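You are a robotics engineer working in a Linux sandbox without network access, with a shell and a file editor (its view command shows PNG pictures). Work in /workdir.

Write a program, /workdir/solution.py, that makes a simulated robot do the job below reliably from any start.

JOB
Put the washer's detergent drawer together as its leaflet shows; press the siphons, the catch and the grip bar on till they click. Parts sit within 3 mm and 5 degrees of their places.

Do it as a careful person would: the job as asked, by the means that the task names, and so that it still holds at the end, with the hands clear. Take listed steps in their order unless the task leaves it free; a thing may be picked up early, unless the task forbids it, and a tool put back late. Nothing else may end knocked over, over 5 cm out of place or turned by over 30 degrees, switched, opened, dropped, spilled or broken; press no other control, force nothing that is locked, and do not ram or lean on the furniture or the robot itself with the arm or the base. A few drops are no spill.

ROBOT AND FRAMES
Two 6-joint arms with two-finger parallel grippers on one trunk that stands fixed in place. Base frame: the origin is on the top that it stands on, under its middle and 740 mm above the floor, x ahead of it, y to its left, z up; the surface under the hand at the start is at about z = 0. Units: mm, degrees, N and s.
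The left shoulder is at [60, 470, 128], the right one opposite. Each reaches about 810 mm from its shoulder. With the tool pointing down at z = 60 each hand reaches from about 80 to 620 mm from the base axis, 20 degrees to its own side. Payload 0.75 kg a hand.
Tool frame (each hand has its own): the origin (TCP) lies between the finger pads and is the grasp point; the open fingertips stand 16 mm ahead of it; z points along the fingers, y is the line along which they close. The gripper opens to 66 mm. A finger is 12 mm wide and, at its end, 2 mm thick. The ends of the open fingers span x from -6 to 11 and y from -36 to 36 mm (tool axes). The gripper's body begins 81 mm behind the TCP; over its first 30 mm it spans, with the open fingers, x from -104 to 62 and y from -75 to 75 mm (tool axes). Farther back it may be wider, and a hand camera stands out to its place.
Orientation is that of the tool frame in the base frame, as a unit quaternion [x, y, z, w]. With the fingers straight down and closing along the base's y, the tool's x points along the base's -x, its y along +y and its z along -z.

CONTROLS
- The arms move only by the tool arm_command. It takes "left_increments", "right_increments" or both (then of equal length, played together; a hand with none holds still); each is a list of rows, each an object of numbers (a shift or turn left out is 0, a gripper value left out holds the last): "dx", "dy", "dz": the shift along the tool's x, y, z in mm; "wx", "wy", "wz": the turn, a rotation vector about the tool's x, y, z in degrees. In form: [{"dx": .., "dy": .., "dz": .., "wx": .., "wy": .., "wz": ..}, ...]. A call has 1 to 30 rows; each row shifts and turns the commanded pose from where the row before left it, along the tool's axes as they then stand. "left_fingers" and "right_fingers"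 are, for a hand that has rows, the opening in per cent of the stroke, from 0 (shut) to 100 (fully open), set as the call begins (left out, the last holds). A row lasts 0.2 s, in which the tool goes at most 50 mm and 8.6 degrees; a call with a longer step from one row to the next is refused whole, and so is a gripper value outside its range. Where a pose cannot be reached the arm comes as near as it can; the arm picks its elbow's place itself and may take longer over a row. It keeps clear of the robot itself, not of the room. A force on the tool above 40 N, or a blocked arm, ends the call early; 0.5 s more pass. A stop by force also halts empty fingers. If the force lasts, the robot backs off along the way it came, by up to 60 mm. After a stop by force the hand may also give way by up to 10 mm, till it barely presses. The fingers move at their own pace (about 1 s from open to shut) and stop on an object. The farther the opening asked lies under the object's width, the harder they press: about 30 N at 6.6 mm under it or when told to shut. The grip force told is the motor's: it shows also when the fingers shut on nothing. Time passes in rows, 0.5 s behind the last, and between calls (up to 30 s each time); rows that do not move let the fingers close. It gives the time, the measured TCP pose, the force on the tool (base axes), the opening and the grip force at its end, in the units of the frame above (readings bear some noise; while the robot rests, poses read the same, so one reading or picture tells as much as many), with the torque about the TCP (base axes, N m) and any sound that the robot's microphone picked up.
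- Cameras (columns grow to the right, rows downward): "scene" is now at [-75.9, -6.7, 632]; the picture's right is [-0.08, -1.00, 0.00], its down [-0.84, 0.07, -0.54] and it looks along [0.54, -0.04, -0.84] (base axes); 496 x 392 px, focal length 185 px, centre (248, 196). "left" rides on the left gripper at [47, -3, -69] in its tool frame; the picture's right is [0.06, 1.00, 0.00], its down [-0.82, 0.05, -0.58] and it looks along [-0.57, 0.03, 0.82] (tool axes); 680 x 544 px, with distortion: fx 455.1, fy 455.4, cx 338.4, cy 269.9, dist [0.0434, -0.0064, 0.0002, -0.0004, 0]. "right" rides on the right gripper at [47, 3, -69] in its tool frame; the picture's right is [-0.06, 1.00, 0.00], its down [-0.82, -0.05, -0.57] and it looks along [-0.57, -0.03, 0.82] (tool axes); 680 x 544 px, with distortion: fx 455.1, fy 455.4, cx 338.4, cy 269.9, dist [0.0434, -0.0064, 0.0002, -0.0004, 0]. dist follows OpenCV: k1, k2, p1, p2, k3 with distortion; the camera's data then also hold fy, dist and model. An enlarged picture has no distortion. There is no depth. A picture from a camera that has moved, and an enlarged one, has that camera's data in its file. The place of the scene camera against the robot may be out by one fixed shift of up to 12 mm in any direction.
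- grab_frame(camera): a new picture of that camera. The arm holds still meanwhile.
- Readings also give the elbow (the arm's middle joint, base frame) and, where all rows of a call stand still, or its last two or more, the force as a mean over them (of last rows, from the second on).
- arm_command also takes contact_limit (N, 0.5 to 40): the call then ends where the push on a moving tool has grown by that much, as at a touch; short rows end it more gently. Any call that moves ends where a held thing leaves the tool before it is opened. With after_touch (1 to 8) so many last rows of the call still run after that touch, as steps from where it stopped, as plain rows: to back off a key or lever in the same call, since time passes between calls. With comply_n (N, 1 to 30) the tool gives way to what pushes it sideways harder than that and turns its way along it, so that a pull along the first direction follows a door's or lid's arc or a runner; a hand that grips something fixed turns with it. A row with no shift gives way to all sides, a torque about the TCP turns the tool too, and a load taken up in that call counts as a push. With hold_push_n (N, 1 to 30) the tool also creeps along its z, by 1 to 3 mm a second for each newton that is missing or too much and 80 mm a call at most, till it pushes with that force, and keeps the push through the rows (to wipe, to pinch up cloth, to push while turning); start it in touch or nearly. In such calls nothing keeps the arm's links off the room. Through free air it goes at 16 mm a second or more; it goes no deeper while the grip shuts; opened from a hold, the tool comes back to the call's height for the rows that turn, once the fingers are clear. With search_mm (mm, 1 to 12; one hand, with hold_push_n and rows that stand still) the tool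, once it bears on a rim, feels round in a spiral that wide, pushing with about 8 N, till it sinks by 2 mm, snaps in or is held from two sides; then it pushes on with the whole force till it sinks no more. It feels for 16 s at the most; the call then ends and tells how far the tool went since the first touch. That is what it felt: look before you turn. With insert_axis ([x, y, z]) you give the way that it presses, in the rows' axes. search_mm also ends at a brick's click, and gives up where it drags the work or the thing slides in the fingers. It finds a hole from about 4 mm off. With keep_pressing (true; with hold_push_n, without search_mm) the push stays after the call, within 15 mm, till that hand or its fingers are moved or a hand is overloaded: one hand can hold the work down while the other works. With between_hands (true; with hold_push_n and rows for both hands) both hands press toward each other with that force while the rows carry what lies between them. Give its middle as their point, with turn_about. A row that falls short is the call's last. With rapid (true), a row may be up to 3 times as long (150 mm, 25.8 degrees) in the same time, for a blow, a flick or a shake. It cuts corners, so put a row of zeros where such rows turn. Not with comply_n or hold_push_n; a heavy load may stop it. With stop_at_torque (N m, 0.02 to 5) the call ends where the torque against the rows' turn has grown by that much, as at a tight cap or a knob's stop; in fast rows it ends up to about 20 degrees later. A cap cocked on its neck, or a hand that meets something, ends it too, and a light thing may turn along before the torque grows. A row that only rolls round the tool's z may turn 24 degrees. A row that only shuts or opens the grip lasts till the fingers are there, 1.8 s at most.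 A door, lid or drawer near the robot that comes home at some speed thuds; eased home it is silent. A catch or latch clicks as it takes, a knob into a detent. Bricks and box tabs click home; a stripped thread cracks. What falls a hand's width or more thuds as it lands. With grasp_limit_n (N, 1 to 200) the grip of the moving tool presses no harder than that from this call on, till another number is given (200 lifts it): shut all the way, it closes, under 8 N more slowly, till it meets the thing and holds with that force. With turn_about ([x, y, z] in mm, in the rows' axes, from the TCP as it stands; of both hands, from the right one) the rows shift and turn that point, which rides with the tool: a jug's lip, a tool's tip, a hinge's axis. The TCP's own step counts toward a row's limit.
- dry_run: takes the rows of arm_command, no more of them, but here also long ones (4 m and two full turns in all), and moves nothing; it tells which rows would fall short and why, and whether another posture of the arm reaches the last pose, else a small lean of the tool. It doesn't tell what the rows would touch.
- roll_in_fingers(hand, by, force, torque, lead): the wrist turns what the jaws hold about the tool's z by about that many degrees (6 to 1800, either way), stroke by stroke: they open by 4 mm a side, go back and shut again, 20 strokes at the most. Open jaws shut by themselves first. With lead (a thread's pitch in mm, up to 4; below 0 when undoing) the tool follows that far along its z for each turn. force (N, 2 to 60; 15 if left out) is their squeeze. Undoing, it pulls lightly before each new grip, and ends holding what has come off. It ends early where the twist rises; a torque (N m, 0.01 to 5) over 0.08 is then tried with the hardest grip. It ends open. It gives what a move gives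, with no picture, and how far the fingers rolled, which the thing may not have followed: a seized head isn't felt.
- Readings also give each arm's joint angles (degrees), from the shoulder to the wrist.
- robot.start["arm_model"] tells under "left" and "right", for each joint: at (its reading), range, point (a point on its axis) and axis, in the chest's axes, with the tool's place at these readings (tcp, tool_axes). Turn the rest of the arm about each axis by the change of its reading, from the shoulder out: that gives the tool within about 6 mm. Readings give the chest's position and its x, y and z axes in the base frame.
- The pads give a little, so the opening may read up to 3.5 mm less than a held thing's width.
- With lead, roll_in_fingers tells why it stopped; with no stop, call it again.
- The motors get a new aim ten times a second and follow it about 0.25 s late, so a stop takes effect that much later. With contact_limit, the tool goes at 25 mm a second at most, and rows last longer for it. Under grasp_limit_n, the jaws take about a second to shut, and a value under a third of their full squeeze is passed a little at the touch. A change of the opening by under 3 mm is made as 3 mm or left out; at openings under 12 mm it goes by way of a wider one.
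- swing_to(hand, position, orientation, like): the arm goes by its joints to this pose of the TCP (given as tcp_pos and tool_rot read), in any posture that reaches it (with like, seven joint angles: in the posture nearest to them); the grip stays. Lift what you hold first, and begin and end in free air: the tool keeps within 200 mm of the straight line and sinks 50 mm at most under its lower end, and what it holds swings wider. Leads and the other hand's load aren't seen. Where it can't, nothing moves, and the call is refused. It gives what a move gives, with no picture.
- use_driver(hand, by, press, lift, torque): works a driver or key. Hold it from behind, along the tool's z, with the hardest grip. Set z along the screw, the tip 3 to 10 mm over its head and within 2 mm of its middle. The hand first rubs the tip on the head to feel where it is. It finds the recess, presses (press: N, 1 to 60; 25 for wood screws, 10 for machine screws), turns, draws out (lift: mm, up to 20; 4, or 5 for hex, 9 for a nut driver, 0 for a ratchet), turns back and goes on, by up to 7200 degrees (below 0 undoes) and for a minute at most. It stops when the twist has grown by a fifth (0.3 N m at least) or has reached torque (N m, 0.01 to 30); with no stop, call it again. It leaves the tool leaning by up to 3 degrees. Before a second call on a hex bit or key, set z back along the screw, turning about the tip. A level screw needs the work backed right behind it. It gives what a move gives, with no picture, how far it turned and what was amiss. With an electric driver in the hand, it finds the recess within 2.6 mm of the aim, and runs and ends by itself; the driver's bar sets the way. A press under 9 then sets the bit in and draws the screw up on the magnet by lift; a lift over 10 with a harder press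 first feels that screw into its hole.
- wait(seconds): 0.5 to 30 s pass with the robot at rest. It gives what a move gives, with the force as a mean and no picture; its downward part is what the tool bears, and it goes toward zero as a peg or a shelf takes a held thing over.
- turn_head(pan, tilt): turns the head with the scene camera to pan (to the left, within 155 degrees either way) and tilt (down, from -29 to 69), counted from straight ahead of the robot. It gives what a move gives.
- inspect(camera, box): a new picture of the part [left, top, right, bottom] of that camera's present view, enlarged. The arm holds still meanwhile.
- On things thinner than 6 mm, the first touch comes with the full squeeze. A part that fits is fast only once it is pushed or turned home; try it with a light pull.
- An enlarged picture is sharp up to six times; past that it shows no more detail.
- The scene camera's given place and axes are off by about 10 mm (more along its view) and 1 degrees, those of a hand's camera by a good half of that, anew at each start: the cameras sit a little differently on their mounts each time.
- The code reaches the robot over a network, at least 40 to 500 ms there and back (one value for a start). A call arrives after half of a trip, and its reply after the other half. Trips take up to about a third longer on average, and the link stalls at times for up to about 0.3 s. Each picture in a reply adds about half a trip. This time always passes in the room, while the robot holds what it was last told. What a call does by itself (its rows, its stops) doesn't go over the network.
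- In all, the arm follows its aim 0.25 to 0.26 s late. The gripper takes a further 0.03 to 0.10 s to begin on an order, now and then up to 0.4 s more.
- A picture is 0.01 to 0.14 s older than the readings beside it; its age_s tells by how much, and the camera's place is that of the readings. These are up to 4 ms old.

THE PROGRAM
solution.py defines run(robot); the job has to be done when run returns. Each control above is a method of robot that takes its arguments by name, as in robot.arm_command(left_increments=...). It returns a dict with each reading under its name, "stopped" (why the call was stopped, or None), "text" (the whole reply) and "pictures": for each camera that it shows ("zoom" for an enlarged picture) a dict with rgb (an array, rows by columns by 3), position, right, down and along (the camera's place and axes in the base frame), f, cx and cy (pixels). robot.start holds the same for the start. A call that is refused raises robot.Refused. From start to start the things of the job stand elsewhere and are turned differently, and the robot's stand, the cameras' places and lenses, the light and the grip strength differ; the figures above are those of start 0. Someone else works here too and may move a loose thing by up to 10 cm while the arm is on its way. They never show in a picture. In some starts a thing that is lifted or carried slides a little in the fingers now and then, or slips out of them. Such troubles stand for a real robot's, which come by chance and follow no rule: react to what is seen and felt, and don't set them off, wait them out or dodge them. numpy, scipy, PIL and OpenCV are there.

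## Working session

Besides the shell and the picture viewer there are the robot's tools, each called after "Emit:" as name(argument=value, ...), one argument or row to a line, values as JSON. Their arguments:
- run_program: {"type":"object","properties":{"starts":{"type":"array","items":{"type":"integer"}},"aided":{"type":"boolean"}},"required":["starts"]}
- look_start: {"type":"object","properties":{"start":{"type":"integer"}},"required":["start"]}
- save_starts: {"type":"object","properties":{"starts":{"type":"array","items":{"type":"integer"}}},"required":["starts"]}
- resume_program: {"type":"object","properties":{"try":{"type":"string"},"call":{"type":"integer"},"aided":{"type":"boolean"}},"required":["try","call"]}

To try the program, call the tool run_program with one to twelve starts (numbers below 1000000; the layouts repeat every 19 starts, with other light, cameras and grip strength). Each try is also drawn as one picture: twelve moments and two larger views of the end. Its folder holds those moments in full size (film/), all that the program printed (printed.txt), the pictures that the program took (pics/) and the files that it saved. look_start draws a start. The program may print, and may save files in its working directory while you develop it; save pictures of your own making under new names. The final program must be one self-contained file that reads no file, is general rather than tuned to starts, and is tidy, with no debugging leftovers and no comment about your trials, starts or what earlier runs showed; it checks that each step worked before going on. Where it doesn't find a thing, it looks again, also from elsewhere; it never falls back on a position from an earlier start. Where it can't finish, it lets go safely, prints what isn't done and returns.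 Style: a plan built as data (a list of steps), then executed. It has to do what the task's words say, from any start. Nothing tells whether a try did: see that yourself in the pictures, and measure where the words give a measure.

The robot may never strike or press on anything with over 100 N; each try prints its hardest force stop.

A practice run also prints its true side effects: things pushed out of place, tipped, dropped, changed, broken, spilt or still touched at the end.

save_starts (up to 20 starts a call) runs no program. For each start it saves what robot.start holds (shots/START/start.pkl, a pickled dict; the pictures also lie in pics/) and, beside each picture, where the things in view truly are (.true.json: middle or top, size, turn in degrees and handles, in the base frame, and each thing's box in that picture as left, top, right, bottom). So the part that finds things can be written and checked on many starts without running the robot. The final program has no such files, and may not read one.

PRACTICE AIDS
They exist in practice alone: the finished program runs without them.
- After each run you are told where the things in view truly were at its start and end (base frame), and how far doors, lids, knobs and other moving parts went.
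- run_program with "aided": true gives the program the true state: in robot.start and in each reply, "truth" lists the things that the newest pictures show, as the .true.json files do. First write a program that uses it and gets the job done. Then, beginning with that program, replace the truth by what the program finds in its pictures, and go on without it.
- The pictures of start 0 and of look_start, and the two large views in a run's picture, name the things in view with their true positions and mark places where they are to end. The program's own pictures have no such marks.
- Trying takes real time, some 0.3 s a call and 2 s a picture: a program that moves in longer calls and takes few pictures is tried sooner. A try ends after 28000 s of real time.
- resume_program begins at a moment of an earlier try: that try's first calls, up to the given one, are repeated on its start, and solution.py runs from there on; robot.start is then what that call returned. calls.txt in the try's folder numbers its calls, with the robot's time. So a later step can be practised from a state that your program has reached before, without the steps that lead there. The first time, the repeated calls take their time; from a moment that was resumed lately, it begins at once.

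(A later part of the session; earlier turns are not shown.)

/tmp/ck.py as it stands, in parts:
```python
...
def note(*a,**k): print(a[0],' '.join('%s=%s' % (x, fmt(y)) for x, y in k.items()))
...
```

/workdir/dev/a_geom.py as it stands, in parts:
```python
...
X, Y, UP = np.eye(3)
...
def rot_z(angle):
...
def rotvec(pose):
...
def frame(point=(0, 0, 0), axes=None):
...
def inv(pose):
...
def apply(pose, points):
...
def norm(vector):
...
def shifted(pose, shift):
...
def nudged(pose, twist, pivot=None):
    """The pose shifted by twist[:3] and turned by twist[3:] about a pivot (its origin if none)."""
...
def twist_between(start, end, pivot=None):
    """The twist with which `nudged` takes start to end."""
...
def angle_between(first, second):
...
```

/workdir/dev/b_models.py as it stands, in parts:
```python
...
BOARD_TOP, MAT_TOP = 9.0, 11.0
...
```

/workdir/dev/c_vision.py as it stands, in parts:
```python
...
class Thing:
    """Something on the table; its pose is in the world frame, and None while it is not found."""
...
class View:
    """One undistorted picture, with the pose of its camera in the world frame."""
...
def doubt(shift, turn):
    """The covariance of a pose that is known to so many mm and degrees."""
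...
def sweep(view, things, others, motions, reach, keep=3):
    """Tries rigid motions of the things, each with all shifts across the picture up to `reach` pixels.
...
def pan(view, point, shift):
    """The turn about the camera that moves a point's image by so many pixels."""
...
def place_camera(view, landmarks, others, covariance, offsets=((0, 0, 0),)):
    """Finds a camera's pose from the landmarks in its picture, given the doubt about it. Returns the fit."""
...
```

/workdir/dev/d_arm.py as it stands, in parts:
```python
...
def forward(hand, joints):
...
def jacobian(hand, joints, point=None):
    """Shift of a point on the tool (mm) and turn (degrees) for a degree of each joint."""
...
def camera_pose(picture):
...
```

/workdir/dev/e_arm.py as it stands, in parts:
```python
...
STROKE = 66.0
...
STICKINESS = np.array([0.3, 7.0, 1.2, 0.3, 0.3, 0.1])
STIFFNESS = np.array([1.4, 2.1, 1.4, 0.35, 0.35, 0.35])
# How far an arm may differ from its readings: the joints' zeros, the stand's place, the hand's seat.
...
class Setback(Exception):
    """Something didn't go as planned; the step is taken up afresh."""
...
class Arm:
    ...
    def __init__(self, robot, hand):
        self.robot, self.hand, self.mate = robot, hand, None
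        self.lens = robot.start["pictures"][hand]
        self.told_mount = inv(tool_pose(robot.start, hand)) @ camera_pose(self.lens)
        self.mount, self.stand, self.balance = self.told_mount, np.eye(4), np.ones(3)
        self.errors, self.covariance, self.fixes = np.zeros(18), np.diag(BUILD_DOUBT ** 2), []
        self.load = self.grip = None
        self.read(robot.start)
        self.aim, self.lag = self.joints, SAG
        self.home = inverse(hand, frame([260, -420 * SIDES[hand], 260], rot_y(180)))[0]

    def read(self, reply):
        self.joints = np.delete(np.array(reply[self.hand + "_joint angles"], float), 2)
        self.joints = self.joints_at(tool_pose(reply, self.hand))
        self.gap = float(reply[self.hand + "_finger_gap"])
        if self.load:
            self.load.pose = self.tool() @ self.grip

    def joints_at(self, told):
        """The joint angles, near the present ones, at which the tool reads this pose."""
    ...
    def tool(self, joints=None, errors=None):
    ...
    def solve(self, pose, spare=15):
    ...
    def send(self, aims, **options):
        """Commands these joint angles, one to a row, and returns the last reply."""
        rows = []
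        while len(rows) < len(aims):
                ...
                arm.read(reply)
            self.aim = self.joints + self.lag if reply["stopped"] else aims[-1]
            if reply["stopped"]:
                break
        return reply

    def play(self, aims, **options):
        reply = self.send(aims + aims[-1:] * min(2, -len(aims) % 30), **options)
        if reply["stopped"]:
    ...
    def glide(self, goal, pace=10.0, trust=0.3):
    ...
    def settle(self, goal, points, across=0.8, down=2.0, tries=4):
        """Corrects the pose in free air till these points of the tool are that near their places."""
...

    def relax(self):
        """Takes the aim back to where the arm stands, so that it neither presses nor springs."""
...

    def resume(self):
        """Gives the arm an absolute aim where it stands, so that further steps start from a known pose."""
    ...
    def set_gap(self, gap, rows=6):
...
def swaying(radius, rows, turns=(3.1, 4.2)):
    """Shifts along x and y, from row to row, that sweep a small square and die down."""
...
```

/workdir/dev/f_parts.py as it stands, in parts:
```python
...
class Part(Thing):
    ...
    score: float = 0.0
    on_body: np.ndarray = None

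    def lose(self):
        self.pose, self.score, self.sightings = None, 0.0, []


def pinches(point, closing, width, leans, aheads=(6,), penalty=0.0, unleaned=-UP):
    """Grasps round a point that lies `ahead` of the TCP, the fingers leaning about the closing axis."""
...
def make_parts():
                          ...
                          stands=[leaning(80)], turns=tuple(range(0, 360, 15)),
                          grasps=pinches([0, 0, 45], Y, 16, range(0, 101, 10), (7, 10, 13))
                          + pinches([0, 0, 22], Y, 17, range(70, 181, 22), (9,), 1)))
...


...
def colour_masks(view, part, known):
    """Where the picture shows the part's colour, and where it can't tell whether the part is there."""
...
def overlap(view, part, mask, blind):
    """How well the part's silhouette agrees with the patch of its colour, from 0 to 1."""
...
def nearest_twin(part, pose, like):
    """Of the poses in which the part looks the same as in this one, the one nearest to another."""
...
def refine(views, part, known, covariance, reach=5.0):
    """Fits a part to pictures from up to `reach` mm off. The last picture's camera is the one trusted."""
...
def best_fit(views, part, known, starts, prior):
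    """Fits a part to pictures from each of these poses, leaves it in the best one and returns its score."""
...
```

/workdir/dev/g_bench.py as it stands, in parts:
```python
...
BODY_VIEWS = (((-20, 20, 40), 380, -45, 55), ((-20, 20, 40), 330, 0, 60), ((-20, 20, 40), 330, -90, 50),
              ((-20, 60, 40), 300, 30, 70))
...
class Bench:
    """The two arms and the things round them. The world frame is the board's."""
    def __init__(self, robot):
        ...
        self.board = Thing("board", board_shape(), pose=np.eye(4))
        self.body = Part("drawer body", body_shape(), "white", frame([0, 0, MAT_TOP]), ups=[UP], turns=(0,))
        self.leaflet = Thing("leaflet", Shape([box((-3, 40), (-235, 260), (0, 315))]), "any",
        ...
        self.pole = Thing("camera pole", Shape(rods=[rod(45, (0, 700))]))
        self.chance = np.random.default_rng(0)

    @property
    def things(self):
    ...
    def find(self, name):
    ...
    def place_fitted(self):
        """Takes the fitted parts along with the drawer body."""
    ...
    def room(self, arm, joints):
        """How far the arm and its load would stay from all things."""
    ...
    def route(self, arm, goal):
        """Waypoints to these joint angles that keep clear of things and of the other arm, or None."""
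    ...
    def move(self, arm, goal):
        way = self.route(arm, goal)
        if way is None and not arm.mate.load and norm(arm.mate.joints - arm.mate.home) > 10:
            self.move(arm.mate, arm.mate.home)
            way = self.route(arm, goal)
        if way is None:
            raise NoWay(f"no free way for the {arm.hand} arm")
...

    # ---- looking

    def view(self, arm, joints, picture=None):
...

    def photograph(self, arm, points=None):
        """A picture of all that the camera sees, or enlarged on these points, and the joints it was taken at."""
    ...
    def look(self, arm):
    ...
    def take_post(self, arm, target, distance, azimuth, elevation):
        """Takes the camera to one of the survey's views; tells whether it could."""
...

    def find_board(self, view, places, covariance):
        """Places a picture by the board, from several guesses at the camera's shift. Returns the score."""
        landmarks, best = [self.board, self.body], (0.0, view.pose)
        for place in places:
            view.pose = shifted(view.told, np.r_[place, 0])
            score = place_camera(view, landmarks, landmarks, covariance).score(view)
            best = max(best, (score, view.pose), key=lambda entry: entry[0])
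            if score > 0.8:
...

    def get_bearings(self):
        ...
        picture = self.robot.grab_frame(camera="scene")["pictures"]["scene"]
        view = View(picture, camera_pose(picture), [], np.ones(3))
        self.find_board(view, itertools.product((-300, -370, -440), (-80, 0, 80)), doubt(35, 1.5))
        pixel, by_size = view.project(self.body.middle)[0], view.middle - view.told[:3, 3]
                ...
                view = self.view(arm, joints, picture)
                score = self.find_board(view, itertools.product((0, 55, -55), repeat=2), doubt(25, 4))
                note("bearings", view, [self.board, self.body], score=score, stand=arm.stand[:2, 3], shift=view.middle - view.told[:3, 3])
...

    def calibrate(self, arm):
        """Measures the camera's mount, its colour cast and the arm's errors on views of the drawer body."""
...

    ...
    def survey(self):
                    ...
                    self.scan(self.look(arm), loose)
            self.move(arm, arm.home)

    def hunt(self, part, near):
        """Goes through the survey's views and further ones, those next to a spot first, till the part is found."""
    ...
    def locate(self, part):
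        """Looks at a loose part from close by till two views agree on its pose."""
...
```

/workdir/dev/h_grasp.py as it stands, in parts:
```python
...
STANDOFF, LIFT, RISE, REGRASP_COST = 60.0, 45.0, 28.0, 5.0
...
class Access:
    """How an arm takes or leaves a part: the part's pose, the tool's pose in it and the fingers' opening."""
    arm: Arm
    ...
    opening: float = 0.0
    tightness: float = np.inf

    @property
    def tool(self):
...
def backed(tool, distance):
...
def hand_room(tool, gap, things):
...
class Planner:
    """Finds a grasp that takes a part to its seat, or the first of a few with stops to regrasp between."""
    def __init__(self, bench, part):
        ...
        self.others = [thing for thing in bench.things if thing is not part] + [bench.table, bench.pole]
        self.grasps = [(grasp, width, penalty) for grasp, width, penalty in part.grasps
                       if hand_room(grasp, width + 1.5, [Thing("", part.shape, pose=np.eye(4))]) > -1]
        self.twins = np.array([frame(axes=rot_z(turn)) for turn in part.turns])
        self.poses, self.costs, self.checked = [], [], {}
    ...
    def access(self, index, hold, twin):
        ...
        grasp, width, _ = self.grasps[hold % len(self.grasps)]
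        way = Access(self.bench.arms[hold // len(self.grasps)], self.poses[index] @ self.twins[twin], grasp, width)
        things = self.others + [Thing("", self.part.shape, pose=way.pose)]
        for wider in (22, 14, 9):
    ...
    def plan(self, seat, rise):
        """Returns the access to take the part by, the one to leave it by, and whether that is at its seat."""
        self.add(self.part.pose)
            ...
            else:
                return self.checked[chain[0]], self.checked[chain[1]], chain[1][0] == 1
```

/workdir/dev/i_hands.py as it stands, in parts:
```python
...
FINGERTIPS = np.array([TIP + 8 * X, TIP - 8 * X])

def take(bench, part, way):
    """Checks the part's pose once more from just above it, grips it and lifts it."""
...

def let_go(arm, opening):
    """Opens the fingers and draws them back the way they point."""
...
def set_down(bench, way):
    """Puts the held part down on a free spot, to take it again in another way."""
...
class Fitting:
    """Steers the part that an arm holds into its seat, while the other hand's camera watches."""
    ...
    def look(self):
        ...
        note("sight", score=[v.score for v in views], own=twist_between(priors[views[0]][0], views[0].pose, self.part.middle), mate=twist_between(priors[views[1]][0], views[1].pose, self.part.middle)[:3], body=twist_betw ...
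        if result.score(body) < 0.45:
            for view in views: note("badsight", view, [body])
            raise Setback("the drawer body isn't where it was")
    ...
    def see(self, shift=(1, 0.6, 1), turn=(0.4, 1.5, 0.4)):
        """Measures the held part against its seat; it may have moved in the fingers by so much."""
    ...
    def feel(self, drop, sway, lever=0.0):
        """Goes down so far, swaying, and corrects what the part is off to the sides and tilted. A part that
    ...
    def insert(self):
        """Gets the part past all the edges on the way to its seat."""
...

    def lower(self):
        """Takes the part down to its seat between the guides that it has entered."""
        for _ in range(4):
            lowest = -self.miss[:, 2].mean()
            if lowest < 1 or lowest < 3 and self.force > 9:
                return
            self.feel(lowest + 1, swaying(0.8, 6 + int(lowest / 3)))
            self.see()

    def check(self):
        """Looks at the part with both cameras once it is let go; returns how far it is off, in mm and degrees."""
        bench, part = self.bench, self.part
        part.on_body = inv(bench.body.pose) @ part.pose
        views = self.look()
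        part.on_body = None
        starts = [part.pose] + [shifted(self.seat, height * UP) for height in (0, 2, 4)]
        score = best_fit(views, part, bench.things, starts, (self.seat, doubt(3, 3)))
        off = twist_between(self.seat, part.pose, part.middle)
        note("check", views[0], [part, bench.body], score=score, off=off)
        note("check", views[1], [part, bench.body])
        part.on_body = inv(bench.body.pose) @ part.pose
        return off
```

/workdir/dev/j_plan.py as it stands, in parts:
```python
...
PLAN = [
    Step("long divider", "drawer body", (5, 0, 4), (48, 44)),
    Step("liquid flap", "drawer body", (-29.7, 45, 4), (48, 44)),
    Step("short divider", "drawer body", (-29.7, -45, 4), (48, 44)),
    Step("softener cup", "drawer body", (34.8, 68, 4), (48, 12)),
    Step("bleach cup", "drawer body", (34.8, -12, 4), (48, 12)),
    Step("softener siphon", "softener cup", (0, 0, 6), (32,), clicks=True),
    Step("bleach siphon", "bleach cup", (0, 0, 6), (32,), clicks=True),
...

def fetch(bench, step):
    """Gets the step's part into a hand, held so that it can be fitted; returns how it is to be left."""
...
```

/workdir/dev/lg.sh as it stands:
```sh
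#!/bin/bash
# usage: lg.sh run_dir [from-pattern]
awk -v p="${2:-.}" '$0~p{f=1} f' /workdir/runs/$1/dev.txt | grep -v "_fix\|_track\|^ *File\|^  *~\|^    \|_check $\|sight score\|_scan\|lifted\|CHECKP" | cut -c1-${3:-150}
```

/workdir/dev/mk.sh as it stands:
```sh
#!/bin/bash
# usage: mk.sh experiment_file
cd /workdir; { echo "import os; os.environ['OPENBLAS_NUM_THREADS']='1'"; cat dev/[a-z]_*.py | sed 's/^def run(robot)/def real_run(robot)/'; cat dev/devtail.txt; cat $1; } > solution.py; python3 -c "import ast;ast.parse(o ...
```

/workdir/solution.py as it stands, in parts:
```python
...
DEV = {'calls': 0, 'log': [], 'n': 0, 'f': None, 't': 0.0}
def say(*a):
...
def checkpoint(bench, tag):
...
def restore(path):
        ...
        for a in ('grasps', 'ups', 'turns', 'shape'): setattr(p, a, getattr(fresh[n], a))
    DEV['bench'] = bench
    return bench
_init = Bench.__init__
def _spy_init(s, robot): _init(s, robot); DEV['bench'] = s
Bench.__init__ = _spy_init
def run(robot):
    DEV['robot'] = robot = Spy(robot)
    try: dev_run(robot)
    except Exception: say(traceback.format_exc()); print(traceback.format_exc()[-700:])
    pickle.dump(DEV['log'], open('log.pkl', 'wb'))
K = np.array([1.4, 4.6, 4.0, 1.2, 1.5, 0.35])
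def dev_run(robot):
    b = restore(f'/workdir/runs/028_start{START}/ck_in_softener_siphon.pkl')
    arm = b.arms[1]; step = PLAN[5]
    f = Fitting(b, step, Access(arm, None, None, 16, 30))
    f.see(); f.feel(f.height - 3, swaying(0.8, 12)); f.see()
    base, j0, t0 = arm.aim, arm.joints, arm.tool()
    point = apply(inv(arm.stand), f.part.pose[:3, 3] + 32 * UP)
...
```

View /workdir/runs/031_start1/film.png

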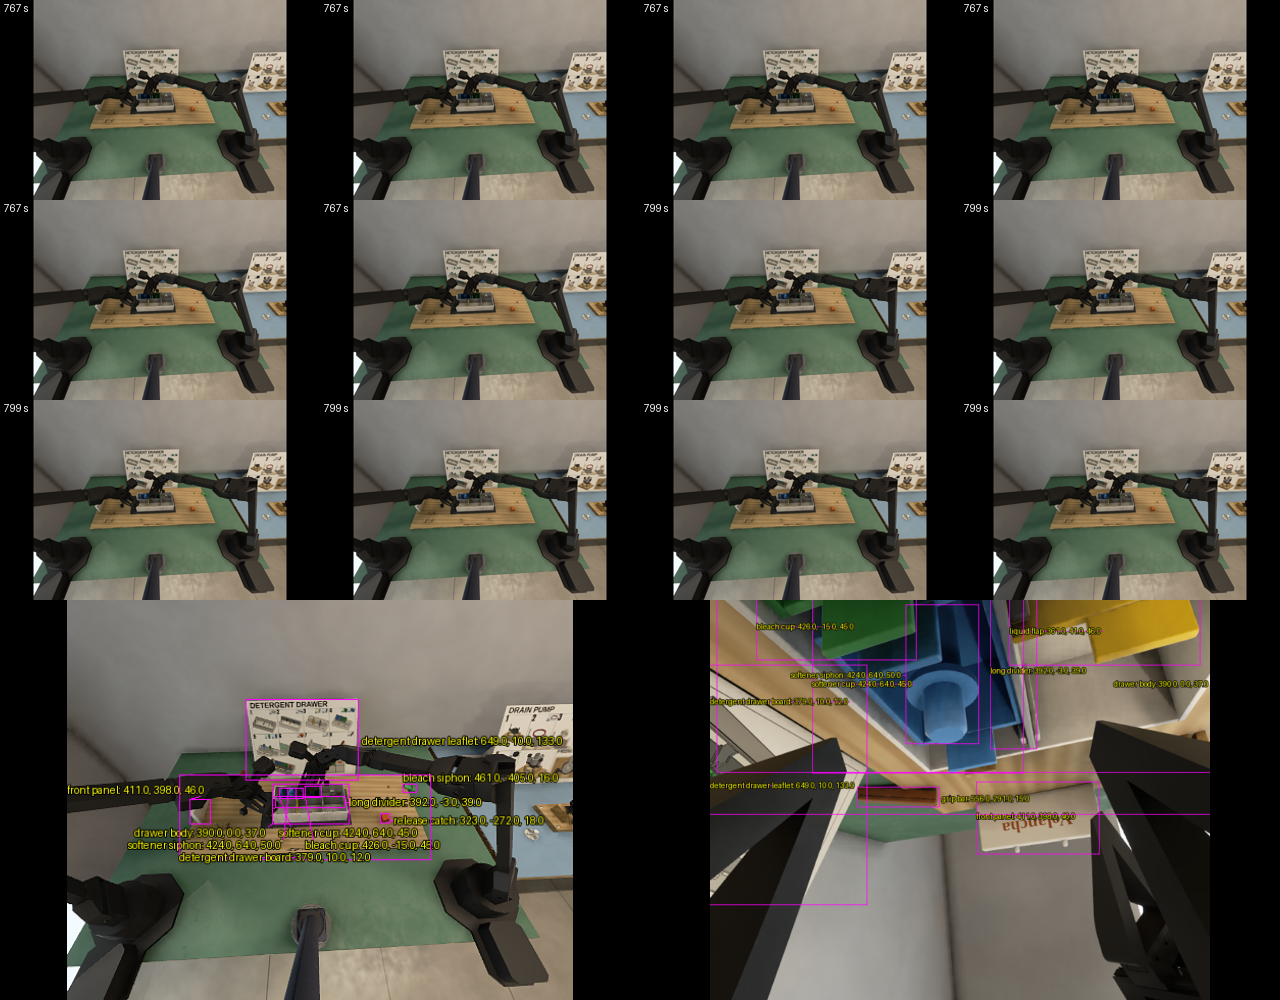

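```bash
cd /workdir; cp -r dev /workdir/dev_backup_031; python3 - <<'EOF'
import re
def sub(path, old, new, count=1):
    s = open(path).read()
    assert old in s, (path, old)
    open(path, 'w').write(s.replace(old, new, count))
E='dev/e_arm.py'
sub(E, "STIFFNESS = np.array([1.4, 2.1, 1.4, 0.35, 0.35, 0.35])", "STIFFNESS = np.array([1.4, 4.6, 4.3, 0.9, 1.6, 0.35])  # N m a degree\nPUSHES = (9, 16, 22, 27, 31, 35, 39)")
sub(E, "        self.load = self.grip = None\n", "        self.load = self.grip = self.held_gap = None\n        self.clicked = False\n")
sub(E, """        self.gap = float(reply[self.hand + "_finger_gap"])
        if self.load:
            self.load.pose = self.tool() @ self.grip
""", """        self.gap = float(reply[self.hand + "_finger_gap"])
        self.clicked |= any(word in str(reply.get("heard")) for word in ("snap", "click"))
        if self.load:
            self.load.pose = self.tool() @ self.grip
""")
sub(E, """            self.aim = self.joints + self.lag if reply["stopped"] else aims[-1]
            if reply["stopped"]:
                break
        return reply
""", """            if reply["stopped"]:
                self.resume()
                return reply
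        self.aim = aims[-1]
        return reply
""")
sub(E, """        if reply["stopped"]:
            raise Setback(f"the {self.hand} arm was stopped: {reply['stopped']}")
        return reply
""", """        if self.load and self.gap < 0.4 * self.held_gap:
            part, self.load = self.load, None
            raise Setback(f"the {part.name} has slipped out of the fingers")
        if reply["stopped"]:
            raise Setback(f"the {self.hand} arm was {reply['stopped']}")
        return reply
""")
sub(E, """    def relax(self):""", """    def press(self, point):
        \"\"\"Aims ever farther past a point of the tool, so that the soft joints press it straight down,
        till there is a click; then lets up.\"\"\"
        start, last = self.aim, 0
        per_newton = -np.degrees(jacobian(self.hand, self.joints, apply(inv(self.stand), point))[2]) / 1000 / STIFFNESS
        for push in PUSHES:
            heard = self.clicked
            reply = self.send([start + per_newton * force for force in np.linspace(last, push, 5)[[1, 2, 3, 4, 4, 4]]])
            note("push", n=push, force=reply[self.hand + "_wrist_force"], at=self.load.middle, gap=self.gap)
            if reply["stopped"]:
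                return
            last = push
            if heard or self.clicked and push > 20:
                break
        self.play([start + per_newton * force for force in np.linspace(last, 0, 7)])

    def relax(self):""")
sub(E, """        self.aim = self.joints + self.lag
        pose = forward(self.hand, self.aim)
        self.read(self.robot.swing_to(
            hand=self.hand, position=pose[:3, 3].tolist(), like=np.insert(self.aim, 2, 0).tolist(),
            orientation=Rotation.from_matrix(pose[:3, :3]).as_quat().tolist()))
""", """        self.aim, aim = self.joints, self.joints + self.lag
        pose = forward(self.hand, aim)
        with suppress(self.robot.Refused):
            self.read(self.robot.swing_to(
                hand=self.hand, position=pose[:3, 3].tolist(), like=np.insert(aim, 2, 0).tolist(),
                orientation=Rotation.from_matrix(pose[:3, :3]).as_quat().tolist()))
            self.aim = aim
""")
F='dev/f_parts.py'
sub(F, "pinches([0, 0, 45], Y, 16, range(0, 101, 10), (7, 10, 13))", "pinches([0, 0, 46], Y, 16, range(0, 101, 10), (10, 13))")
sub(F, "    on_body: np.ndarray = None\n", "    on_body: np.ndarray = None\n    clicked: bool = False\n")
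H='dev/h_grasp.py'
sub(H, """        self.grasps = [(grasp, width, penalty) for grasp, width, penalty in part.grasps
                       if hand_room(grasp, width + 1.5, [Thing("", part.shape, pose=np.eye(4))]) > -1]
""", """        self.grasps, itself = [], [Thing("", part.shape, pose=np.eye(4))]
        for grasp, width, penalty in part.grasps:
            rooms = [hand_room(grasp @ frame(off), width + 1.5, itself) for off in ((0, 0, 0), (2, 0, 2), (-2, 0, 2))]
            if rooms[0] > -1:
                self.grasps.append((grasp, width, penalty + 1.2 * (min(rooms) < -1)))
""")
I='dev/i_hands.py'
s=open(I).read()
a=s.index('def take(bench'); b=s.index('def let_go(')
s=s[:a]+'''def confirm(bench, arm, part):
    """Checks a loose part's pose once more from just above it; returns it as this arm has to aim for it."""
    view, expected, results = bench.look(arm), part.pose, []
    shifts = sweep(view, [part], bench.things, [np.eye(4)], 6 * view.f / norm(part.middle - view.middle))
    for part.pose in [expected] + [pan(view, part.middle, pixels) @ expected for _, pixels in shifts]:
        results.append((refine(part.sightings + [view], part, bench.things, doubt(2.5, 2), 3), part.pose))
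    result, part.pose = max(results, key=lambda entry: entry[0].score(part) + entry[0].score(view))
    note("pregrasp", view, [part], score=result.score(view), all=result.score(part), colour=overlap(view, part, *colour_masks(view, part, bench.things)), n=result.counts.get((view, part)), moved=twist_between(expected, part.pose, part.middle), arm=twist_between(view.pose, arm.tool() @ arm.mount, part.middle)[:3])
    if result.counts.get((view, part), 0) > 15 and result.score(view) < 0.45:
        part.pose = expected
        raise Setback(f"the {part.name} isn't where it was")
    return arm.tool() @ arm.mount @ inv(view.pose) @ part.pose


def take(bench, part, way):
    """Grips a loose part and lifts it."""
    arm, part.pose = way.arm, way.pose
    bench.move(arm, arm.solve(backed(way.tool, STANDOFF), 0))
    way.pose = confirm(bench, arm, part)
    arm.set_gap(way.opening)
    for back, across, down in ((22, 1.5, 4), (0, 1.2, 1.5)):
        arm.glide(backed(way.tool, back))
        arm.settle(backed(way.tool, back), FINGERTIPS, across, down)
    miss = twist_between(np.eye(4), inv(way.tool) @ arm.tool())
    arm.set_gap(0, 8)
    note("gripped", gap=arm.gap, width=way.width, miss=miss, after=twist_between(np.eye(4), inv(way.tool) @ arm.tool()))
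    part.sightings = []
    if not max(0.8, way.width - 4) < arm.gap < way.width + 2.5:
        let_go(arm, max(way.opening, arm.gap + 8))
        raise Setback(f"the fingers didn't close on the {part.name} as they should")
    arm.load, arm.held_gap, arm.grip = part, arm.gap, inv(way.grasp @ nudged(np.eye(4), miss * [1, 0, 1, 0, 1, 0]))
    lift(bench, arm, LIFT)


def lift(bench, arm, least):
    """Takes the hand straight up by that much at least, and on till it is clear of all things."""
    goals = [shifted(arm.tool(), height * UP) for height in np.arange(least, 110, 10)]
    goals = [goal for goal in goals if arm.solve(goal, 5) is not None]
    if goals:
        arm.glide(next((goal for goal in goals if bench.room(arm, arm.solve(goal, 5)) > 8), goals[-1]), 7)


'''+s[b:]
a=s.index('    def lower(self):')
s=s[:a]+'''    def lower(self):
        """Takes the part down to its seat between the guides that it has entered."""
        for _ in range(4):
            lowest = -self.miss[:, 2].mean()
            if lowest < 1 or lowest < 3 and self.force > 9:
                break
            self.feel(lowest + 1, swaying(0.8, 6 + int(lowest / 3)))
            self.see()
        if np.abs(self.miss[:, :2].mean(0)).max() > 3.5 or self.height > 8:
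            raise Setback(f"the {self.part.name} doesn't go down to its seat")

    def press(self):
        """Takes the part down and presses it on till it clicks."""
        arm, part = self.arm, self.part
        for _ in range(2):
            self.feel(self.height - 1, swaying(0.8, 6 + int(self.height / 3)))
            arm.press(part.middle)
            part.clicked = arm.clicked
            if part.clicked:
                return
            arm.relax()
            self.see((2.5, 1, 2.5), (1, 4, 1))
        raise Setback(f"the {part.name} doesn't click")

    def check(self):
        """Looks at the part with both cameras once it is let go."""
        bench, part = self.bench, self.part
        part.on_body = inv(bench.body.pose) @ part.pose
        try:
            views = self.look()
        finally:
            part.on_body = None
        starts = [part.pose] + [shifted(self.seat, height * UP) for height in (0, 2, 4)]
        score = best_fit(views, part, bench.things, starts, (self.seat, doubt(3, 3)))
        note("check", views[0], [part, bench.body], score=score, off=twist_between(self.seat, part.pose, part.middle))
        note("check", views[1], [part, bench.body])
        if score < 0.45 or not seated(bench, self.step):
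            raise Setback(f"the {part.name} isn't seen in its seat")

    def carry_out(self):
        self.arm.clicked = False
        self.insert()
        if self.step.clicks:
            self.press()
        else:
            self.lower()
        let_go(self.arm, self.way.opening)
        self.check()


def seated(bench, step):
    """Whether the step's part, as last seen, sits in its place."""
    part, seat = bench.parts[step.part], bench.find(step.host).pose @ frame(step.seat)
    off = twist_between(nearest_twin(part, seat, part.pose), part.pose, part.middle)
    return part.clicked == step.clicks and np.abs(off[:3]).max() < 3 and norm(off[3:]) < 4.5
'''
open(I,'w').write(s)
J='dev/j_plan.py'
s=open(J).read()
s=s.replace('(0, 0, 6), (32,)','(0, 0, 8.2), (30,)')
a=s.index('def fetch(')
s=s[:a]+'''ATTEMPTS = 6


def fetch(bench, step):
    """Gets the step's part into a hand, held so that it can be fitted. Returns how it is to be left,
    or None if it turns out to sit in its place."""
    part = bench.parts[step.part]
    for _ in range(5):
        if not any(arm.load for arm in bench.arms):
            bench.locate(part)
            if seated(bench, step):
                return None
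            seat = bench.find(step.host).pose @ frame(step.seat)
            way, bench.errand = Planner(bench, part).plan(seat, step.lips[0] + RISE)
            note("plan", part=part.name, hand=way.arm.hand, final=bench.errand.final, leans=[angle_between(w.tool[:3, 2], -UP) for w in (way, bench.errand)], width=way.width, joints=way.arm.solve(bench.errand.tool, 0))
            take(bench, part, way)
        if bench.errand.final:
            return bench.errand
        set_down(bench, bench.errand)
    raise Setback(f"the {part.name} can't be taken the right way")


def do_step(bench, step):
    part, way = bench.parts[step.part], fetch(bench, step)
    if way:
        Fitting(bench, step, way).carry_out()
    part.on_body = inv(bench.body.pose) @ part.pose


def recover(bench):
    """Gets both hands clear of the work after a setback."""
    for arm in sorted(bench.arms, key=lambda arm: arm.load is None):
        with suppress(Setback):
            if bench.room(arm, arm.joints) < 8:
                arm.relax()
                lift(bench, arm, 15)
            if not arm.load and arm.gap < STROKE - 3:
                arm.set_gap(STROKE)


def persist(bench, action, *arguments):
    """Carries out an action, and takes it up afresh after each setback. Tells whether it was done."""
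    for _ in range(ATTEMPTS):
        try:
            action(bench, *arguments)
            return True
        except Setback as trouble:
            print(f"Setback: {trouble}.")
            note("SETBACK", why=trouble)
            recover(bench)
    return False


def withdraw(bench):
    """Puts down what is still held and takes both arms aside."""
    for arm in bench.arms:
        if arm.load:
            put_aside(bench, arm)
    for arm in sorted(bench.arms, key=lambda arm: -arm.tool()[2, 3]):
        bench.move(arm, arm.home)


def run(robot):
    bench, steps = Bench(robot), list(PLAN)
    if persist(bench, Bench.survey):
        while steps and persist(bench, do_step, steps[0]):
            print(f"The {steps.pop(0).part} is in place.")
    persist(bench, withdraw)
    print("Not done: " + ", ".join(step.part for step in steps) + "." if steps else "The drawer is put together.")
'''
open(J,'w').write(s)
sub(H, "    tightness: float = np.inf\n", "    tightness: float = np.inf\n    final: bool = False\n")
sub(H, '''"""How an arm takes or leaves a part: the part's pose, the tool's pose in it and the fingers' opening."""''', '''"""How an arm takes or leaves a part: the part's pose, the tool's pose in it, the fingers' opening,
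    how cramped the hand is there, and whether the pose is the part's seat."""''')
sub(H, """        way = Access(self.bench.arms[hold // len(self.grasps)], self.poses[index] @ self.twins[twin], grasp, width)
""", """        arm = self.bench.arms[hold // len(self.grasps)]
        way = Access(arm, self.poses[index] @ self.twins[twin], grasp, width, final=index == 1)
""")
sub(H, '''"""Returns the access to take the part by, the one to leave it by, and whether that is at its seat."""''', '''"""Returns the access to take the part by and the one to leave it by."""''')
sub(H, "return self.checked[chain[0]], self.checked[chain[1]], chain[1][0] == 1", "return self.checked[chain[0]], self.checked[chain[1]]")
sub('dev/g_bench.py', "        self.chance = np.random.default_rng(0)\n", "        self.chance = np.random.default_rng(0)\n        self.errand = None\n")
EOF
cat /tmp/plan.py; cat dev/ck.py
```

```text
import os; os.environ['OPENBLAS_NUM_THREADS']='1'
exec(open('/workdir/dev/off.py').read()); cv2.setNumThreads(1)
class R: pass
SE={'long divider':(None,(5,0,4),48),'liquid flap':(None,(-29.7,45,4),48),'short divider':(None,(-29.7,-45,4),48),'softener cup':(None,(34.8,68,4),48),'bleach cup':(None,(34.8,-12,4),48),
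'softener siphon':('softener cup',(0,0,6),54),'bleach siphon':('bleach cup',(0,0,6),54),'release catch':(None,(35,-85,36),16),'front panel':(None,(0,144.5,0),52),'grip bar':('front panel',(0,0,66),8)}
def posed(p,t,W):
    c=np.array(t['centre'])-W; yaw,tilt=t['yaw'],t['tilt']; n=p.name
    return c,yaw,tilt
for s in eval(sys.argv[1]):
    r=R(); r.start=pickle.load(open(f'/workdir/shots/{s}/start.pkl','rb')); b=Bench(r); T=truth(s); c=T['detergent drawer board']['centre']; W=np.array([c[0]+10,c[1]-10,0])
    for a in b.arms: a.stand=frame(-W); a.joints=a.home
    b.pole.pose=frame(-W); rng=np.random.default_rng(s+int(sys.argv[2]))
    for n,p in b.parts.items():
        if n in RACKS: x,y=RACKS[n]; p.pose=frame([x,y,9],rot_z(90 if y else 0)); continue
        if n not in T: T[n]=truth(0)[n]
        t=T[n]; c=np.array(t['centre'])-W
        if 'siphon' in n: up,yaw=leaning(110 if t['tilt']>100 else 80),rng.uniform(0,360)
        elif 'catch' in n: up,yaw=(-UP if t['tilt']>150 else X),rng.uniform(0,360)
        elif 'panel' in n and t['tilt']>50: up,yaw=p.ups[1 if t['tilt']<95 else 2],rng.uniform(0,360)
        else: up,yaw=UP,t['yaw']+90
        p.pose=resting(p.shape,up,yaw,c)
    out=[]
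    for n,(h,seat,entry) in SE.items():
        p=b.parts[n]; S=(b.parts[h] if h else b.body).pose@frame(seat); t0=time.time(); o=''
        for k in range(4):
            try: take,leave,final=Planner(b,p).plan(S,entry+35)
            except Setback as e: o+=' FAIL'; break
            o+=' %s%d/%d(%.0f,%.0f)'%(take.arm.hand[0],angle_between(take.tool[:3,2],-UP),angle_between(leave.tool[:3,2],-UP),take.tightness,leave.tightness); p.pose=leave.pose
            if final: break
        p.pose=S; out.append(n[:2]+n.split()[-1][:2]+o+(' %.0fs'%(time.time()-t0) if time.time()-t0>2 else ''))
    print(s,' | '.join(out),flush=True)
# offline: load a checkpoint
src="import os\n"+''.join(open(f).read() for f in sorted(__import__('glob').glob('/workdir/dev/[a-z]_*.py')))+open('/workdir/dev/devtail.txt').read()
exec(compile(src,'all','exec'))
exec(open('/workdir/dev/off.py').read().replace("for f in sorted(glob.glob('/workdir/dev/[a-z]_*.py')): exec(compile(open(f).read(),f,'exec'))",""))
DEV['robot']=None
def note(*a,**k): print(a[0],' '.join('%s=%s' % (x, fmt(y)) for x, y in k.items()))
def offview(b,arm,path):
    pic=loadpic(path); j=arm.joints_at(camera_pose(pic)@inv(arm.told_mount))
    arm.joints=inverse(arm.hand,camera_pose(pic)@inv(arm.told_mount))[0]; 
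    return pic,arm.joints
```

```bash
cd /workdir; python3 - <<'EOF'
def sub(path, old, new, count=1):
    s = open(path).read()
    assert old in s, (path, old)
    open(path, 'w').write(s.replace(old, new, count))
G='dev/g_bench.py'
sub(G, """        if way is None and not arm.mate.load and norm(arm.mate.joints - arm.mate.home) > 10:
            self.move(arm.mate, arm.mate.home)
            way = self.route(arm, goal)
""", """        if way is None and goal is not arm.home and not arm.mate.load:
            self.park(arm.mate)
            way = self.route(arm, goal)
""")
sub(G, """    # ---- looking
""", """    def park(self, arm):
        if norm(arm.joints - arm.home) > 10:
            self.move(arm, arm.home)

    # ---- looking
""")
sub(G, '''    def find_board(self, view, places, covariance):
        """Places a picture by the board, from several guesses at the camera's shift. Returns the score."""
        landmarks, best = [self.board, self.body], (0.0, view.pose)
        for place in places:
            view.pose = shifted(view.told, np.r_[place, 0])
            score = place_camera(view, landmarks, landmarks, covariance).score(view)
''', '''    def place_widely(self, view, landmarks, places, covariance):
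        """Places a picture by the landmarks, from several guesses at the camera's shift. Returns the score."""
        best, fitted = (0.0, view.pose), [part for part in self.parts.values() if part.on_body is not None]
        for place in places:
            view.pose = shifted(view.told, np.r_[place, 0])
            score = place_camera(view, landmarks, landmarks + fitted, covariance).score(view)
''')
sub(G, """        view = View(picture, camera_pose(picture), [], np.ones(3))
        self.find_board(view, itertools""", """        view, landmarks = View(picture, camera_pose(picture), [], np.ones(3)), [self.board, self.body]
        self.place_widely(view, landmarks, itertools""")
sub(G, "score = self.find_board(view, itertools", "score = self.place_widely(view, landmarks, itertools")
sub(G, '''    def calibrate(self, arm):''', '''    def find_body(self):
        """Finds the drawer body afresh with the camera of a free hand."""
        places = sorted(itertools.product((0, 45, -45, 90, -90), repeat=2), key=norm)[:21]
        for arm, post in itertools.product(self.arms, BODY_VIEWS):
            if not arm.load and self.take_post(arm, *post):
                picture, joints = self.photograph(arm)
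                view = self.view(arm, joints, picture)
                self.body.score = self.place_widely(view, [self.body], places, doubt(22, 4))
                note("body", view, [self.body], score=self.body.score, shift=view.middle - view.told[:3, 3])
                if self.body.score > 0.55:
                    seen = view.told @ inv(view.pose) @ self.body.pose
                    self.body.pose = frame([*seen[:2, 3], MAT_TOP], rot_z(rotvec(seen)[2]))
                    return self.place_fitted()
        raise Setback("the drawer body is nowhere to be seen")

    def calibrate(self, arm):''')
sub(G, "            self.move(arm, arm.home)\n\n    def hunt", "            self.park(arm)\n\n    def hunt")
sub(G, "frame([0, 0, MAT_TOP]), ups=[UP], turns=(0,))", "frame([0, 0, MAT_TOP]), score=1.0)")
sub(G, "        self.errand = None\n", "        self.origin = self.errand = None\n")
I='dev/i_hands.py'
sub(I, "    arm, part.pose = way.arm, way.pose\n", "    arm, part.pose = way.arm, way.pose\n    bench.park(arm.mate)\n")
sub(I, """        if result.score(body) < 0.45:
""", """        body.score = result.score(body)
        if body.score < 0.45:
""")
J='dev/j_plan.py'
sub(J, "way, bench.errand = Planner", "bench.origin, bench.errand = Planner")
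sub(J, """hand=way.arm.hand, final=bench.errand.final, leans=[angle_between(w.tool[:3, 2], -UP) for w in (way, bench.errand)], width=way.width, joints=way.arm.solve(bench.errand.tool, 0))
            take(bench, part, way)""", """hand=bench.origin.arm.hand, final=bench.errand.final, leans=[angle_between(w.tool[:3, 2], -UP) for w in (bench.origin, bench.errand)], width=bench.origin.width, joints=bench.origin.arm.solve(bench.errand.tool, 0))
            take(bench, part, bench.origin)""")
sub(J, """def do_step(bench, step):
""", """def do_step(bench, step):
    if bench.body.score < 0.45:
        bench.find_body()
""")
sub(J, """    for arm in bench.arms:
        if arm.load:
            put_aside(bench, arm)
    for arm in sorted(bench.arms, key=lambda arm: -arm.tool()[2, 3]):
        bench.move(arm, arm.home)
""", """    if any(arm.load for arm in bench.arms):
        set_down(bench, bench.origin)
    for arm in sorted(bench.arms, key=lambda arm: -arm.tool()[2, 3]):
        bench.park(arm)
""")
sub(J, "Puts down what is still held and takes both arms aside.", "Puts what is still held back where it was taken from, and takes both arms aside.")
D='dev/devtail.txt'
sub(D, """    DEV['bench'] = bench
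    return bench
""", """    DEV['bench'] = bench
    for a in bench.arms:
        a.__dict__.setdefault('clicked', False); a.__dict__.setdefault('held_gap', a.gap)
    for a in ('origin', 'errand'): bench.__dict__.setdefault(a, None)
    if bench.body.score == 0: bench.body.score = 1.0
    return bench
def steps_from(b, i, upto=10):
    for step in PLAN[i:upto]:
        say('STEP', step.part)
        ok = persist(b, do_step, step)
        if not ok: print('FAILED', step.part); say('FAILED', step.part); break
        checkpoint(b, step.part.replace(' ', '_'))
    persist(b, withdraw)
_insert = Fitting.insert
def _spy_insert(s): checkpoint(s.bench, 'held_%s_%d' % (s.part.name.replace(' ', '_'), DEV['calls'])); _insert(s)
Fitting.insert = _spy_insert
""")
EOF
cat > /tmp/x10.txt <<'EOF'
def dev_run(robot):
    b = restore(f'/workdir/runs/028_start1/ck_in_softener_siphon.pkl')
    arm = b.arms[1]; step = PLAN[5]
    f = Fitting(b, step, Access(arm, None, None, 16, 30))
    f.see(); f.press(); let_go(arm, 30); f.check(); f.part.on_body = inv(b.body.pose) @ f.part.pose
    steps_from(b, 6)
EOF
dev/mk.sh /tmp/x10.txt; grep -n "place_widely\|find_board" dev/*.py | cut -c1-150
```

```text
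dev/g_bench.py:244:    def place_widely(self, view, landmarks, places, covariance):
dev/g_bench.py:264:        self.place_widely(view, landmarks, itertools.product((-300, -370, -440), (-80, 0, 80)), doubt(35, 1.5))
dev/g_bench.py:272:                score = self.place_widely(view, landmarks, itertools.product((0, 55, -55), repeat=2), doubt(25, 4))
dev/g_bench.py:285:                self.body.score = self.place_widely(view, [self.body], places, doubt(22, 4))
```

Emit:
resume_program(
  try="028_start1",
  call=319,
)

```text
start 1: the program ran to its end; ended at 1323 s after 284 calls; force stops 12, the hardest at 44 N; side effects: none; picture: runs/032_start1/film.png
truly, at the start (base frame, mm): long divider middle [251.0, 0.0, 33.0], turned -90.0 degrees; short divider middle [259.0, 310.0, 40.0], turned -90.0 degrees; liquid flap middle [319.0, 310.0, 40.0], turned -90.0 degrees; softener cup middle [555.0, -363.0, 38.0], turned -173.0 degrees; bleach cup middle [384.0, -230.0, 39.0], turned -90.0 degrees; front panel middle [411.0, 398.0, 46.0], turned 93.0 degrees; softener siphon middle [437.0, -467.0, 13.0], turned 87.0 degrees; bleach siphon middle [461.0, -405.0, 16.0], turned -38.0 degrees; release catch middle [323.0, -272.0, 18.0], turned 178.0 degrees; grip bar middle [555.0, 291.0, 15.0], turned -104.0 degrees; drawer body middle [389.0, 4.0, 37.0], turned -90.0 degrees; detergent drawer board middle [379.0, 10.0, 12.0], turned -90.0 degrees; detergent drawer leaflet middle [649.0, 10.0, 133.0], turned -90.0 degrees
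truly, at the end (base frame, mm): long divider middle [382.0, -6.0, 39.0], turned -92.0 degrees; short divider middle [350.0, -50.0, 46.0], turned -2.0 degrees; liquid flap middle [353.0, 40.0, 46.0], turned -2.0 degrees; softener cup middle [418.0, 60.0, 45.0], turned -92.0 degrees; bleach cup middle [414.0, -20.0, 45.0], turned -92.0 degrees; front panel middle [410.0, 397.0, 46.0], turned 93.0 degrees; softener siphon middle [418.0, 60.0, 50.0], turned -129.0 degrees; bleach siphon middle [462.0, -408.0, 16.0], turned -38.0 degrees; release catch middle [322.0, -272.0, 18.0], turned 178.0 degrees; grip bar middle [557.0, 291.0, 15.0], turned -103.0 degrees; new impeller middle [239.0, -770.0, 13.0], turned -90.0 degrees
Setback: the bleach siphon doesn't click.
Setback: the bleach siphon doesn't click.
Setback: the bleach siphon doesn't click.
Setback: the bleach siphon doesn't click.
Setback: the bleach siphon doesn't click.
Setback: the bleach siphon doesn't click.
FAILED bleach siphon
```

```bash
cd /workdir; dev/lg.sh 032_start1 . 200 | head -90
```

```text
[321 0s]   at miss=[0.06 -0.56 -24.3 0.06 -0.56 -24.1] pressed=7.14 force=0.00
[323 776s] push n=9 force=(1.00 1.50 9.90) at=[36.4 64.3 50.3] gap=14.60
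[324 778s] SOUND heard: snap
[324 778s] push n=16 force=(6.10 7.50 18.50) at=[35.4 64.1 49.1] gap=14.70
[325 780s] push n=22 force=(7.50 10.30 22.50) at=[35.1 63.9 48.8] gap=14.70
[333 792s] v160_check score=0.84 off=[-1.45 -0.77 -0.04 -0.09 -0.90 0.00]
[333 792s] STEP bleach siphon
[336 802s] v163_locate score=0.82 moved=[-1.33 0.36 2.04 -0.52 0.09 0.17] at=[72.2 -405.5 15.6] tilt=110.02
[338 808s] v165_locate score=0.80 moved=[0.23 -0.38 -0.21 0.12 -0.03 0.08] at=[72.5 -405.9 15.4] tilt=110.15
[338 808s] plan part=bleach siphon hand=right final=True leans=(50.15 60.09) width=16 joints=[39.0 33.3 91.9 73.8 44.6 68.7]
[343 825s] v167_pregrasp score=0.69 all=0.77 colour=0.84 n=138 moved=[-0.10 1.22 0.44 -0.01 0.13 0.07] arm=[0.19 -1.74 -0.10]
[347 835s] gripped gap=14.60 width=16 miss=[-0.64 0.60 -0.46 -0.27 0.21 0.07] after=[-0.70 0.51 0.53 -0.04 -0.20 0.00]
[355 858s]   at miss=[1.34 0.73 -44.7 1.35 0.73 -44.4] pressed=8.62 force=0.00
[355 858s] v170_host score=0.60 moved=[-0.30 0.19 0.32 0.03 0.11 0.06]
[355 858s] v171_host score=0.60 moved=[-0.30 0.19 0.32 0.03 0.11 0.06]
[359 863s]   at miss=[0.29 0.84 -33.4 0.29 0.84 -33.5] pressed=10.76 force=0.00
[362 871s]   at miss=[2.44 -0.01 -26.8 2.44 -0.01 -26.8] pressed=6.82 force=1.70
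[364 878s] push n=9 force=(-1.70 -0.60 16.80) at=[38.0 -14.3 56.4] gap=14.60
[365 880s] push n=16 force=(6.70 4.20 23.50) at=[37.8 -14.6 56.3] gap=14.60
[366 882s] push n=22 force=(6.40 5.00 30.40) at=[37.6 -14.9 56.2] gap=14.60
[367 884s] push n=27 force=(9.40 5.80 35.50) at=[37.3 -15.3 56.2] gap=14.60
[368 886s] STOPPED stopped in row 4 (right hand): the force on the tool passed its limit at 41 N (the readings are from after the stop); the commanded pose is now the measured one
[369 887s] push n=31 force=(0.20 0.30 1.80) at=[37.6 -15.5 56.7] gap=14.60
[372 888s]   at miss=[-0.12 0.71 -7.1 -0.11 0.70 -6.7] pressed=-0.34 force=6.30
[374 894s] push n=9 force=(7.70 3.10 11.90) at=[37.1 -14.5 56.9] gap=14.60
[375 896s] push n=16 force=(5.30 4.40 17.40) at=[36.4 -15.5 56.7] gap=14.70
[376 898s] push n=22 force=(4.30 3.90 24.10) at=[35.8 -15.9 56.6] gap=14.70
[377 901s] push n=27 force=(12.30 9.30 29.50) at=[35.2 -16.0 56.5] gap=14.70
[378 903s] push n=31 force=(11.90 8.20 34.70) at=[34.9 -16.0 56.4] gap=14.70
[379 905s] push n=35 force=(6.50 5.40 38.10) at=[34.7 -16.9 56.3] gap=14.70
[380 906s] STOPPED stopped in row 2 (right hand): the force on the tool passed its limit at 42 N (the readings are from after the stop); the commanded pose is now the measured one
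[381 907s] push n=39 force=(-0.70 -0.70 1.80) at=[34.8 -17.0 56.8] gap=14.60
[384 908s]   at miss=[2.13 1.50 -7.2 2.14 1.48 -6.1] pressed=0.02 force=3.20
[384 908s] SETBACK why=the bleach siphon doesn't click
[391 919s]   at miss=[-0.13 -2.70 -45.6 -0.13 -2.70 -45.4] pressed=6.30 force=0.00
[391 919s] v182_host score=0.27 moved=[-1.05 -0.32 0.32 0.25 0.18 0.12]
[391 919s] v183_host score=0.27 moved=[-1.05 -0.32 0.32 0.25 0.18 0.12]
[395 924s]   at miss=[0.78 -0.95 -37.1 0.78 -0.95 -37.3] pressed=12.99 force=0.00
[398 932s]   at miss=[-0.04 2.22 -31.5 -0.04 2.22 -31.4] pressed=10.43 force=2.70
[401 940s]   at miss=[-0.56 1.40 -27.8 -0.57 1.40 -28.0] pressed=10.68 force=2.50
[404 947s]   at miss=[-0.34 0.11 -24.9 -0.34 0.11 -24.9] pressed=11.08 force=2.50
[406 954s] push n=9 force=(-2.10 -3.10 16.40) at=[35.9 -15.1 56.6] gap=14.60
[407 956s] push n=16 force=(8.30 4.80 24.40) at=[35.5 -15.2 55.9] gap=14.60
[408 958s] push n=22 force=(6.90 4.60 30.40) at=[35.1 -15.5 55.7] gap=14.60
[409 960s] push n=27 force=(8.60 6.80 35.30) at=[35.0 -16.1 55.7] gap=14.60
[410 962s] STOPPED stopped in row 4 (right hand): the force on the tool passed its limit at 42 N (the readings are from after the stop); the commanded pose is now the measured one
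[411 963s] push n=31 force=(-1.60 0.10 1.00) at=[35.4 -15.7 57.0] gap=14.60
[414 965s]   at miss=[-0.19 0.22 -7.3 -0.19 0.21 -6.6] pressed=0.14 force=6.60
[416 971s] push n=9 force=(8.30 5.90 9.90) at=[36.8 -15.5 56.6] gap=14.60
[417 973s] push n=16 force=(1.00 0.60 18.30) at=[36.2 -17.1 56.2] gap=14.70
[418 975s] push n=22 force=(10.00 6.40 24.10) at=[35.9 -17.2 56.1] gap=14.70
[419 977s] push n=27 force=(9.40 8.20 30.80) at=[35.4 -17.5 56.0] gap=14.70
[420 979s] push n=31 force=(6.70 4.40 32.20) at=[35.0 -17.6 56.0] gap=14.70
[421 981s] STOPPED stopped in row 6 (right hand): the force on the tool passed its limit at 43 N (the readings are from after the stop); the commanded pose is now the measured one
[422 982s] push n=35 force=(-1.80 -0.40 2.00) at=[34.8 -18.0 56.3] gap=14.60
[425 983s]   at miss=[-0.25 1.21 -6.7 -0.24 1.20 -5.9] pressed=0.56 force=1.00
[425 983s] SETBACK why=the bleach siphon doesn't click
[432 994s]   at miss=[-1.20 1.57 -46.8 -1.20 1.57 -46.9] pressed=8.60 force=0.00
[432 994s] v198_host score=0.61 moved=[-1.99 -0.30 0.12 -0.23 -0.33 -0.06]
[432 994s] v199_host score=0.61 moved=[-1.99 -0.30 0.12 -0.23 -0.33 -0.06]
[436 999s]   at miss=[-1.31 0.35 -37.6 -1.31 0.35 -37.7] pressed=13.09 force=0.00
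[439 1007s]   at miss=[3.05 0.28 -31.9 3.05 0.28 -31.9] pressed=10.68 force=1.70
[442 1014s]   at miss=[-0.13 0.46 -27.4 -0.13 0.46 -27.3] pressed=9.88 force=1.60
[444 1022s] push n=9 force=(4.70 3.20 15.00) at=[33.7 -14.8 55.7] gap=14.60
[445 1024s] push n=16 force=(6.80 5.60 20.10) at=[33.5 -15.9 55.4] gap=14.60
[446 1026s] push n=22 force=(4.30 2.80 27.30) at=[33.1 -16.2 55.3] gap=14.60
[447 1028s] push n=27 force=(6.20 4.90 33.20) at=[32.4 -16.6 55.1] gap=14.60
[448 1030s] push n=31 force=(7.40 5.50 38.30) at=[32.0 -16.8 54.9] gap=14.60
[449 1032s] STOPPED stopped in row 5 (right hand): the force on the tool passed its limit at 42 N (the readings are from after the stop); the commanded pose is now the measured one
[450 1033s] push n=35 force=(-0.10 -0.20 1.20) at=[32.3 -16.6 56.0] gap=14.60
[453 1034s]   at miss=[-0.16 0.85 -6.4 -0.16 0.84 -5.9] pressed=0.39 force=5.00
[455 1040s] push n=9 force=(1.60 1.50 9.90) at=[32.7 -16.8 55.4] gap=14.60
[456 1042s] push n=16 force=(5.40 2.80 16.80) at=[32.3 -17.3 55.4] gap=14.60
[457 1044s] push n=22 force=(5.90 4.60 22.40) at=[32.2 -17.5 55.4] gap=14.60
[458 1047s] push n=27 force=(10.80 8.40 28.80) at=[32.1 -17.6 55.3] gap=14.60
[459 1049s] push n=31 force=(7.60 6.00 31.10) at=[32.0 -17.7 55.3] gap=14.70
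[460 1051s] push n=35 force=(8.20 7.20 35.20) at=[31.7 -17.8 55.3] gap=14.70
[461 1052s] STOPPED stopped in row 4 (right hand): the force on the tool passed its limit at 44 N (the readings are from after the stop); the commanded pose is now the measured one
[462 1053s] push n=39 force=(-0.20 -0.10 2.40) at=[32.2 -18.3 55.5] gap=14.60
[465 1055s]   at miss=[-0.01 1.60 -5.6 -0.00 1.59 -4.86] pressed=0.10 force=1.60
[465 1055s] SETBACK why=the bleach siphon doesn't click
[472 1065s]   at miss=[-2.37 -1.12 -45.6 -2.37 -1.12 -45.6] pressed=-0.36 force=0.00
[472 1065s] v212_host score=0.59 moved=[-0.26 0.09 0.01 0.02 0.23 -0.01]
[472 1065s] v213_host score=0.59 moved=[-0.26 0.09 0.01 0.02 0.23 -0.01]
[476 1070s]   at miss=[-1.13 -0.07 -36.4 -1.13 -0.07 -36.4] pressed=12.58 force=0.00
[479 1078s]   at miss=[0.93 -0.03 -29.4 0.93 -0.03 -29.3] pressed=8.57 force=0.70
[482 1086s]   at miss=[0.26 -1.48 -28.6 0.26 -1.48 -28.6] pressed=11.36 force=1.40
[485 1094s]   at miss=[0.04 0.89 -25.2 0.04 0.89 -25.1] pressed=11.23 force=2.50
[487 1101s] push n=9 force=(-1.70 -2.50 14.90) at=[31.6 -16.0 54.8] gap=14.60
[488 1103s] push n=16 force=(6.80 4.20 22.70) at=[31.2 -15.8 54.8] gap=14.60
```

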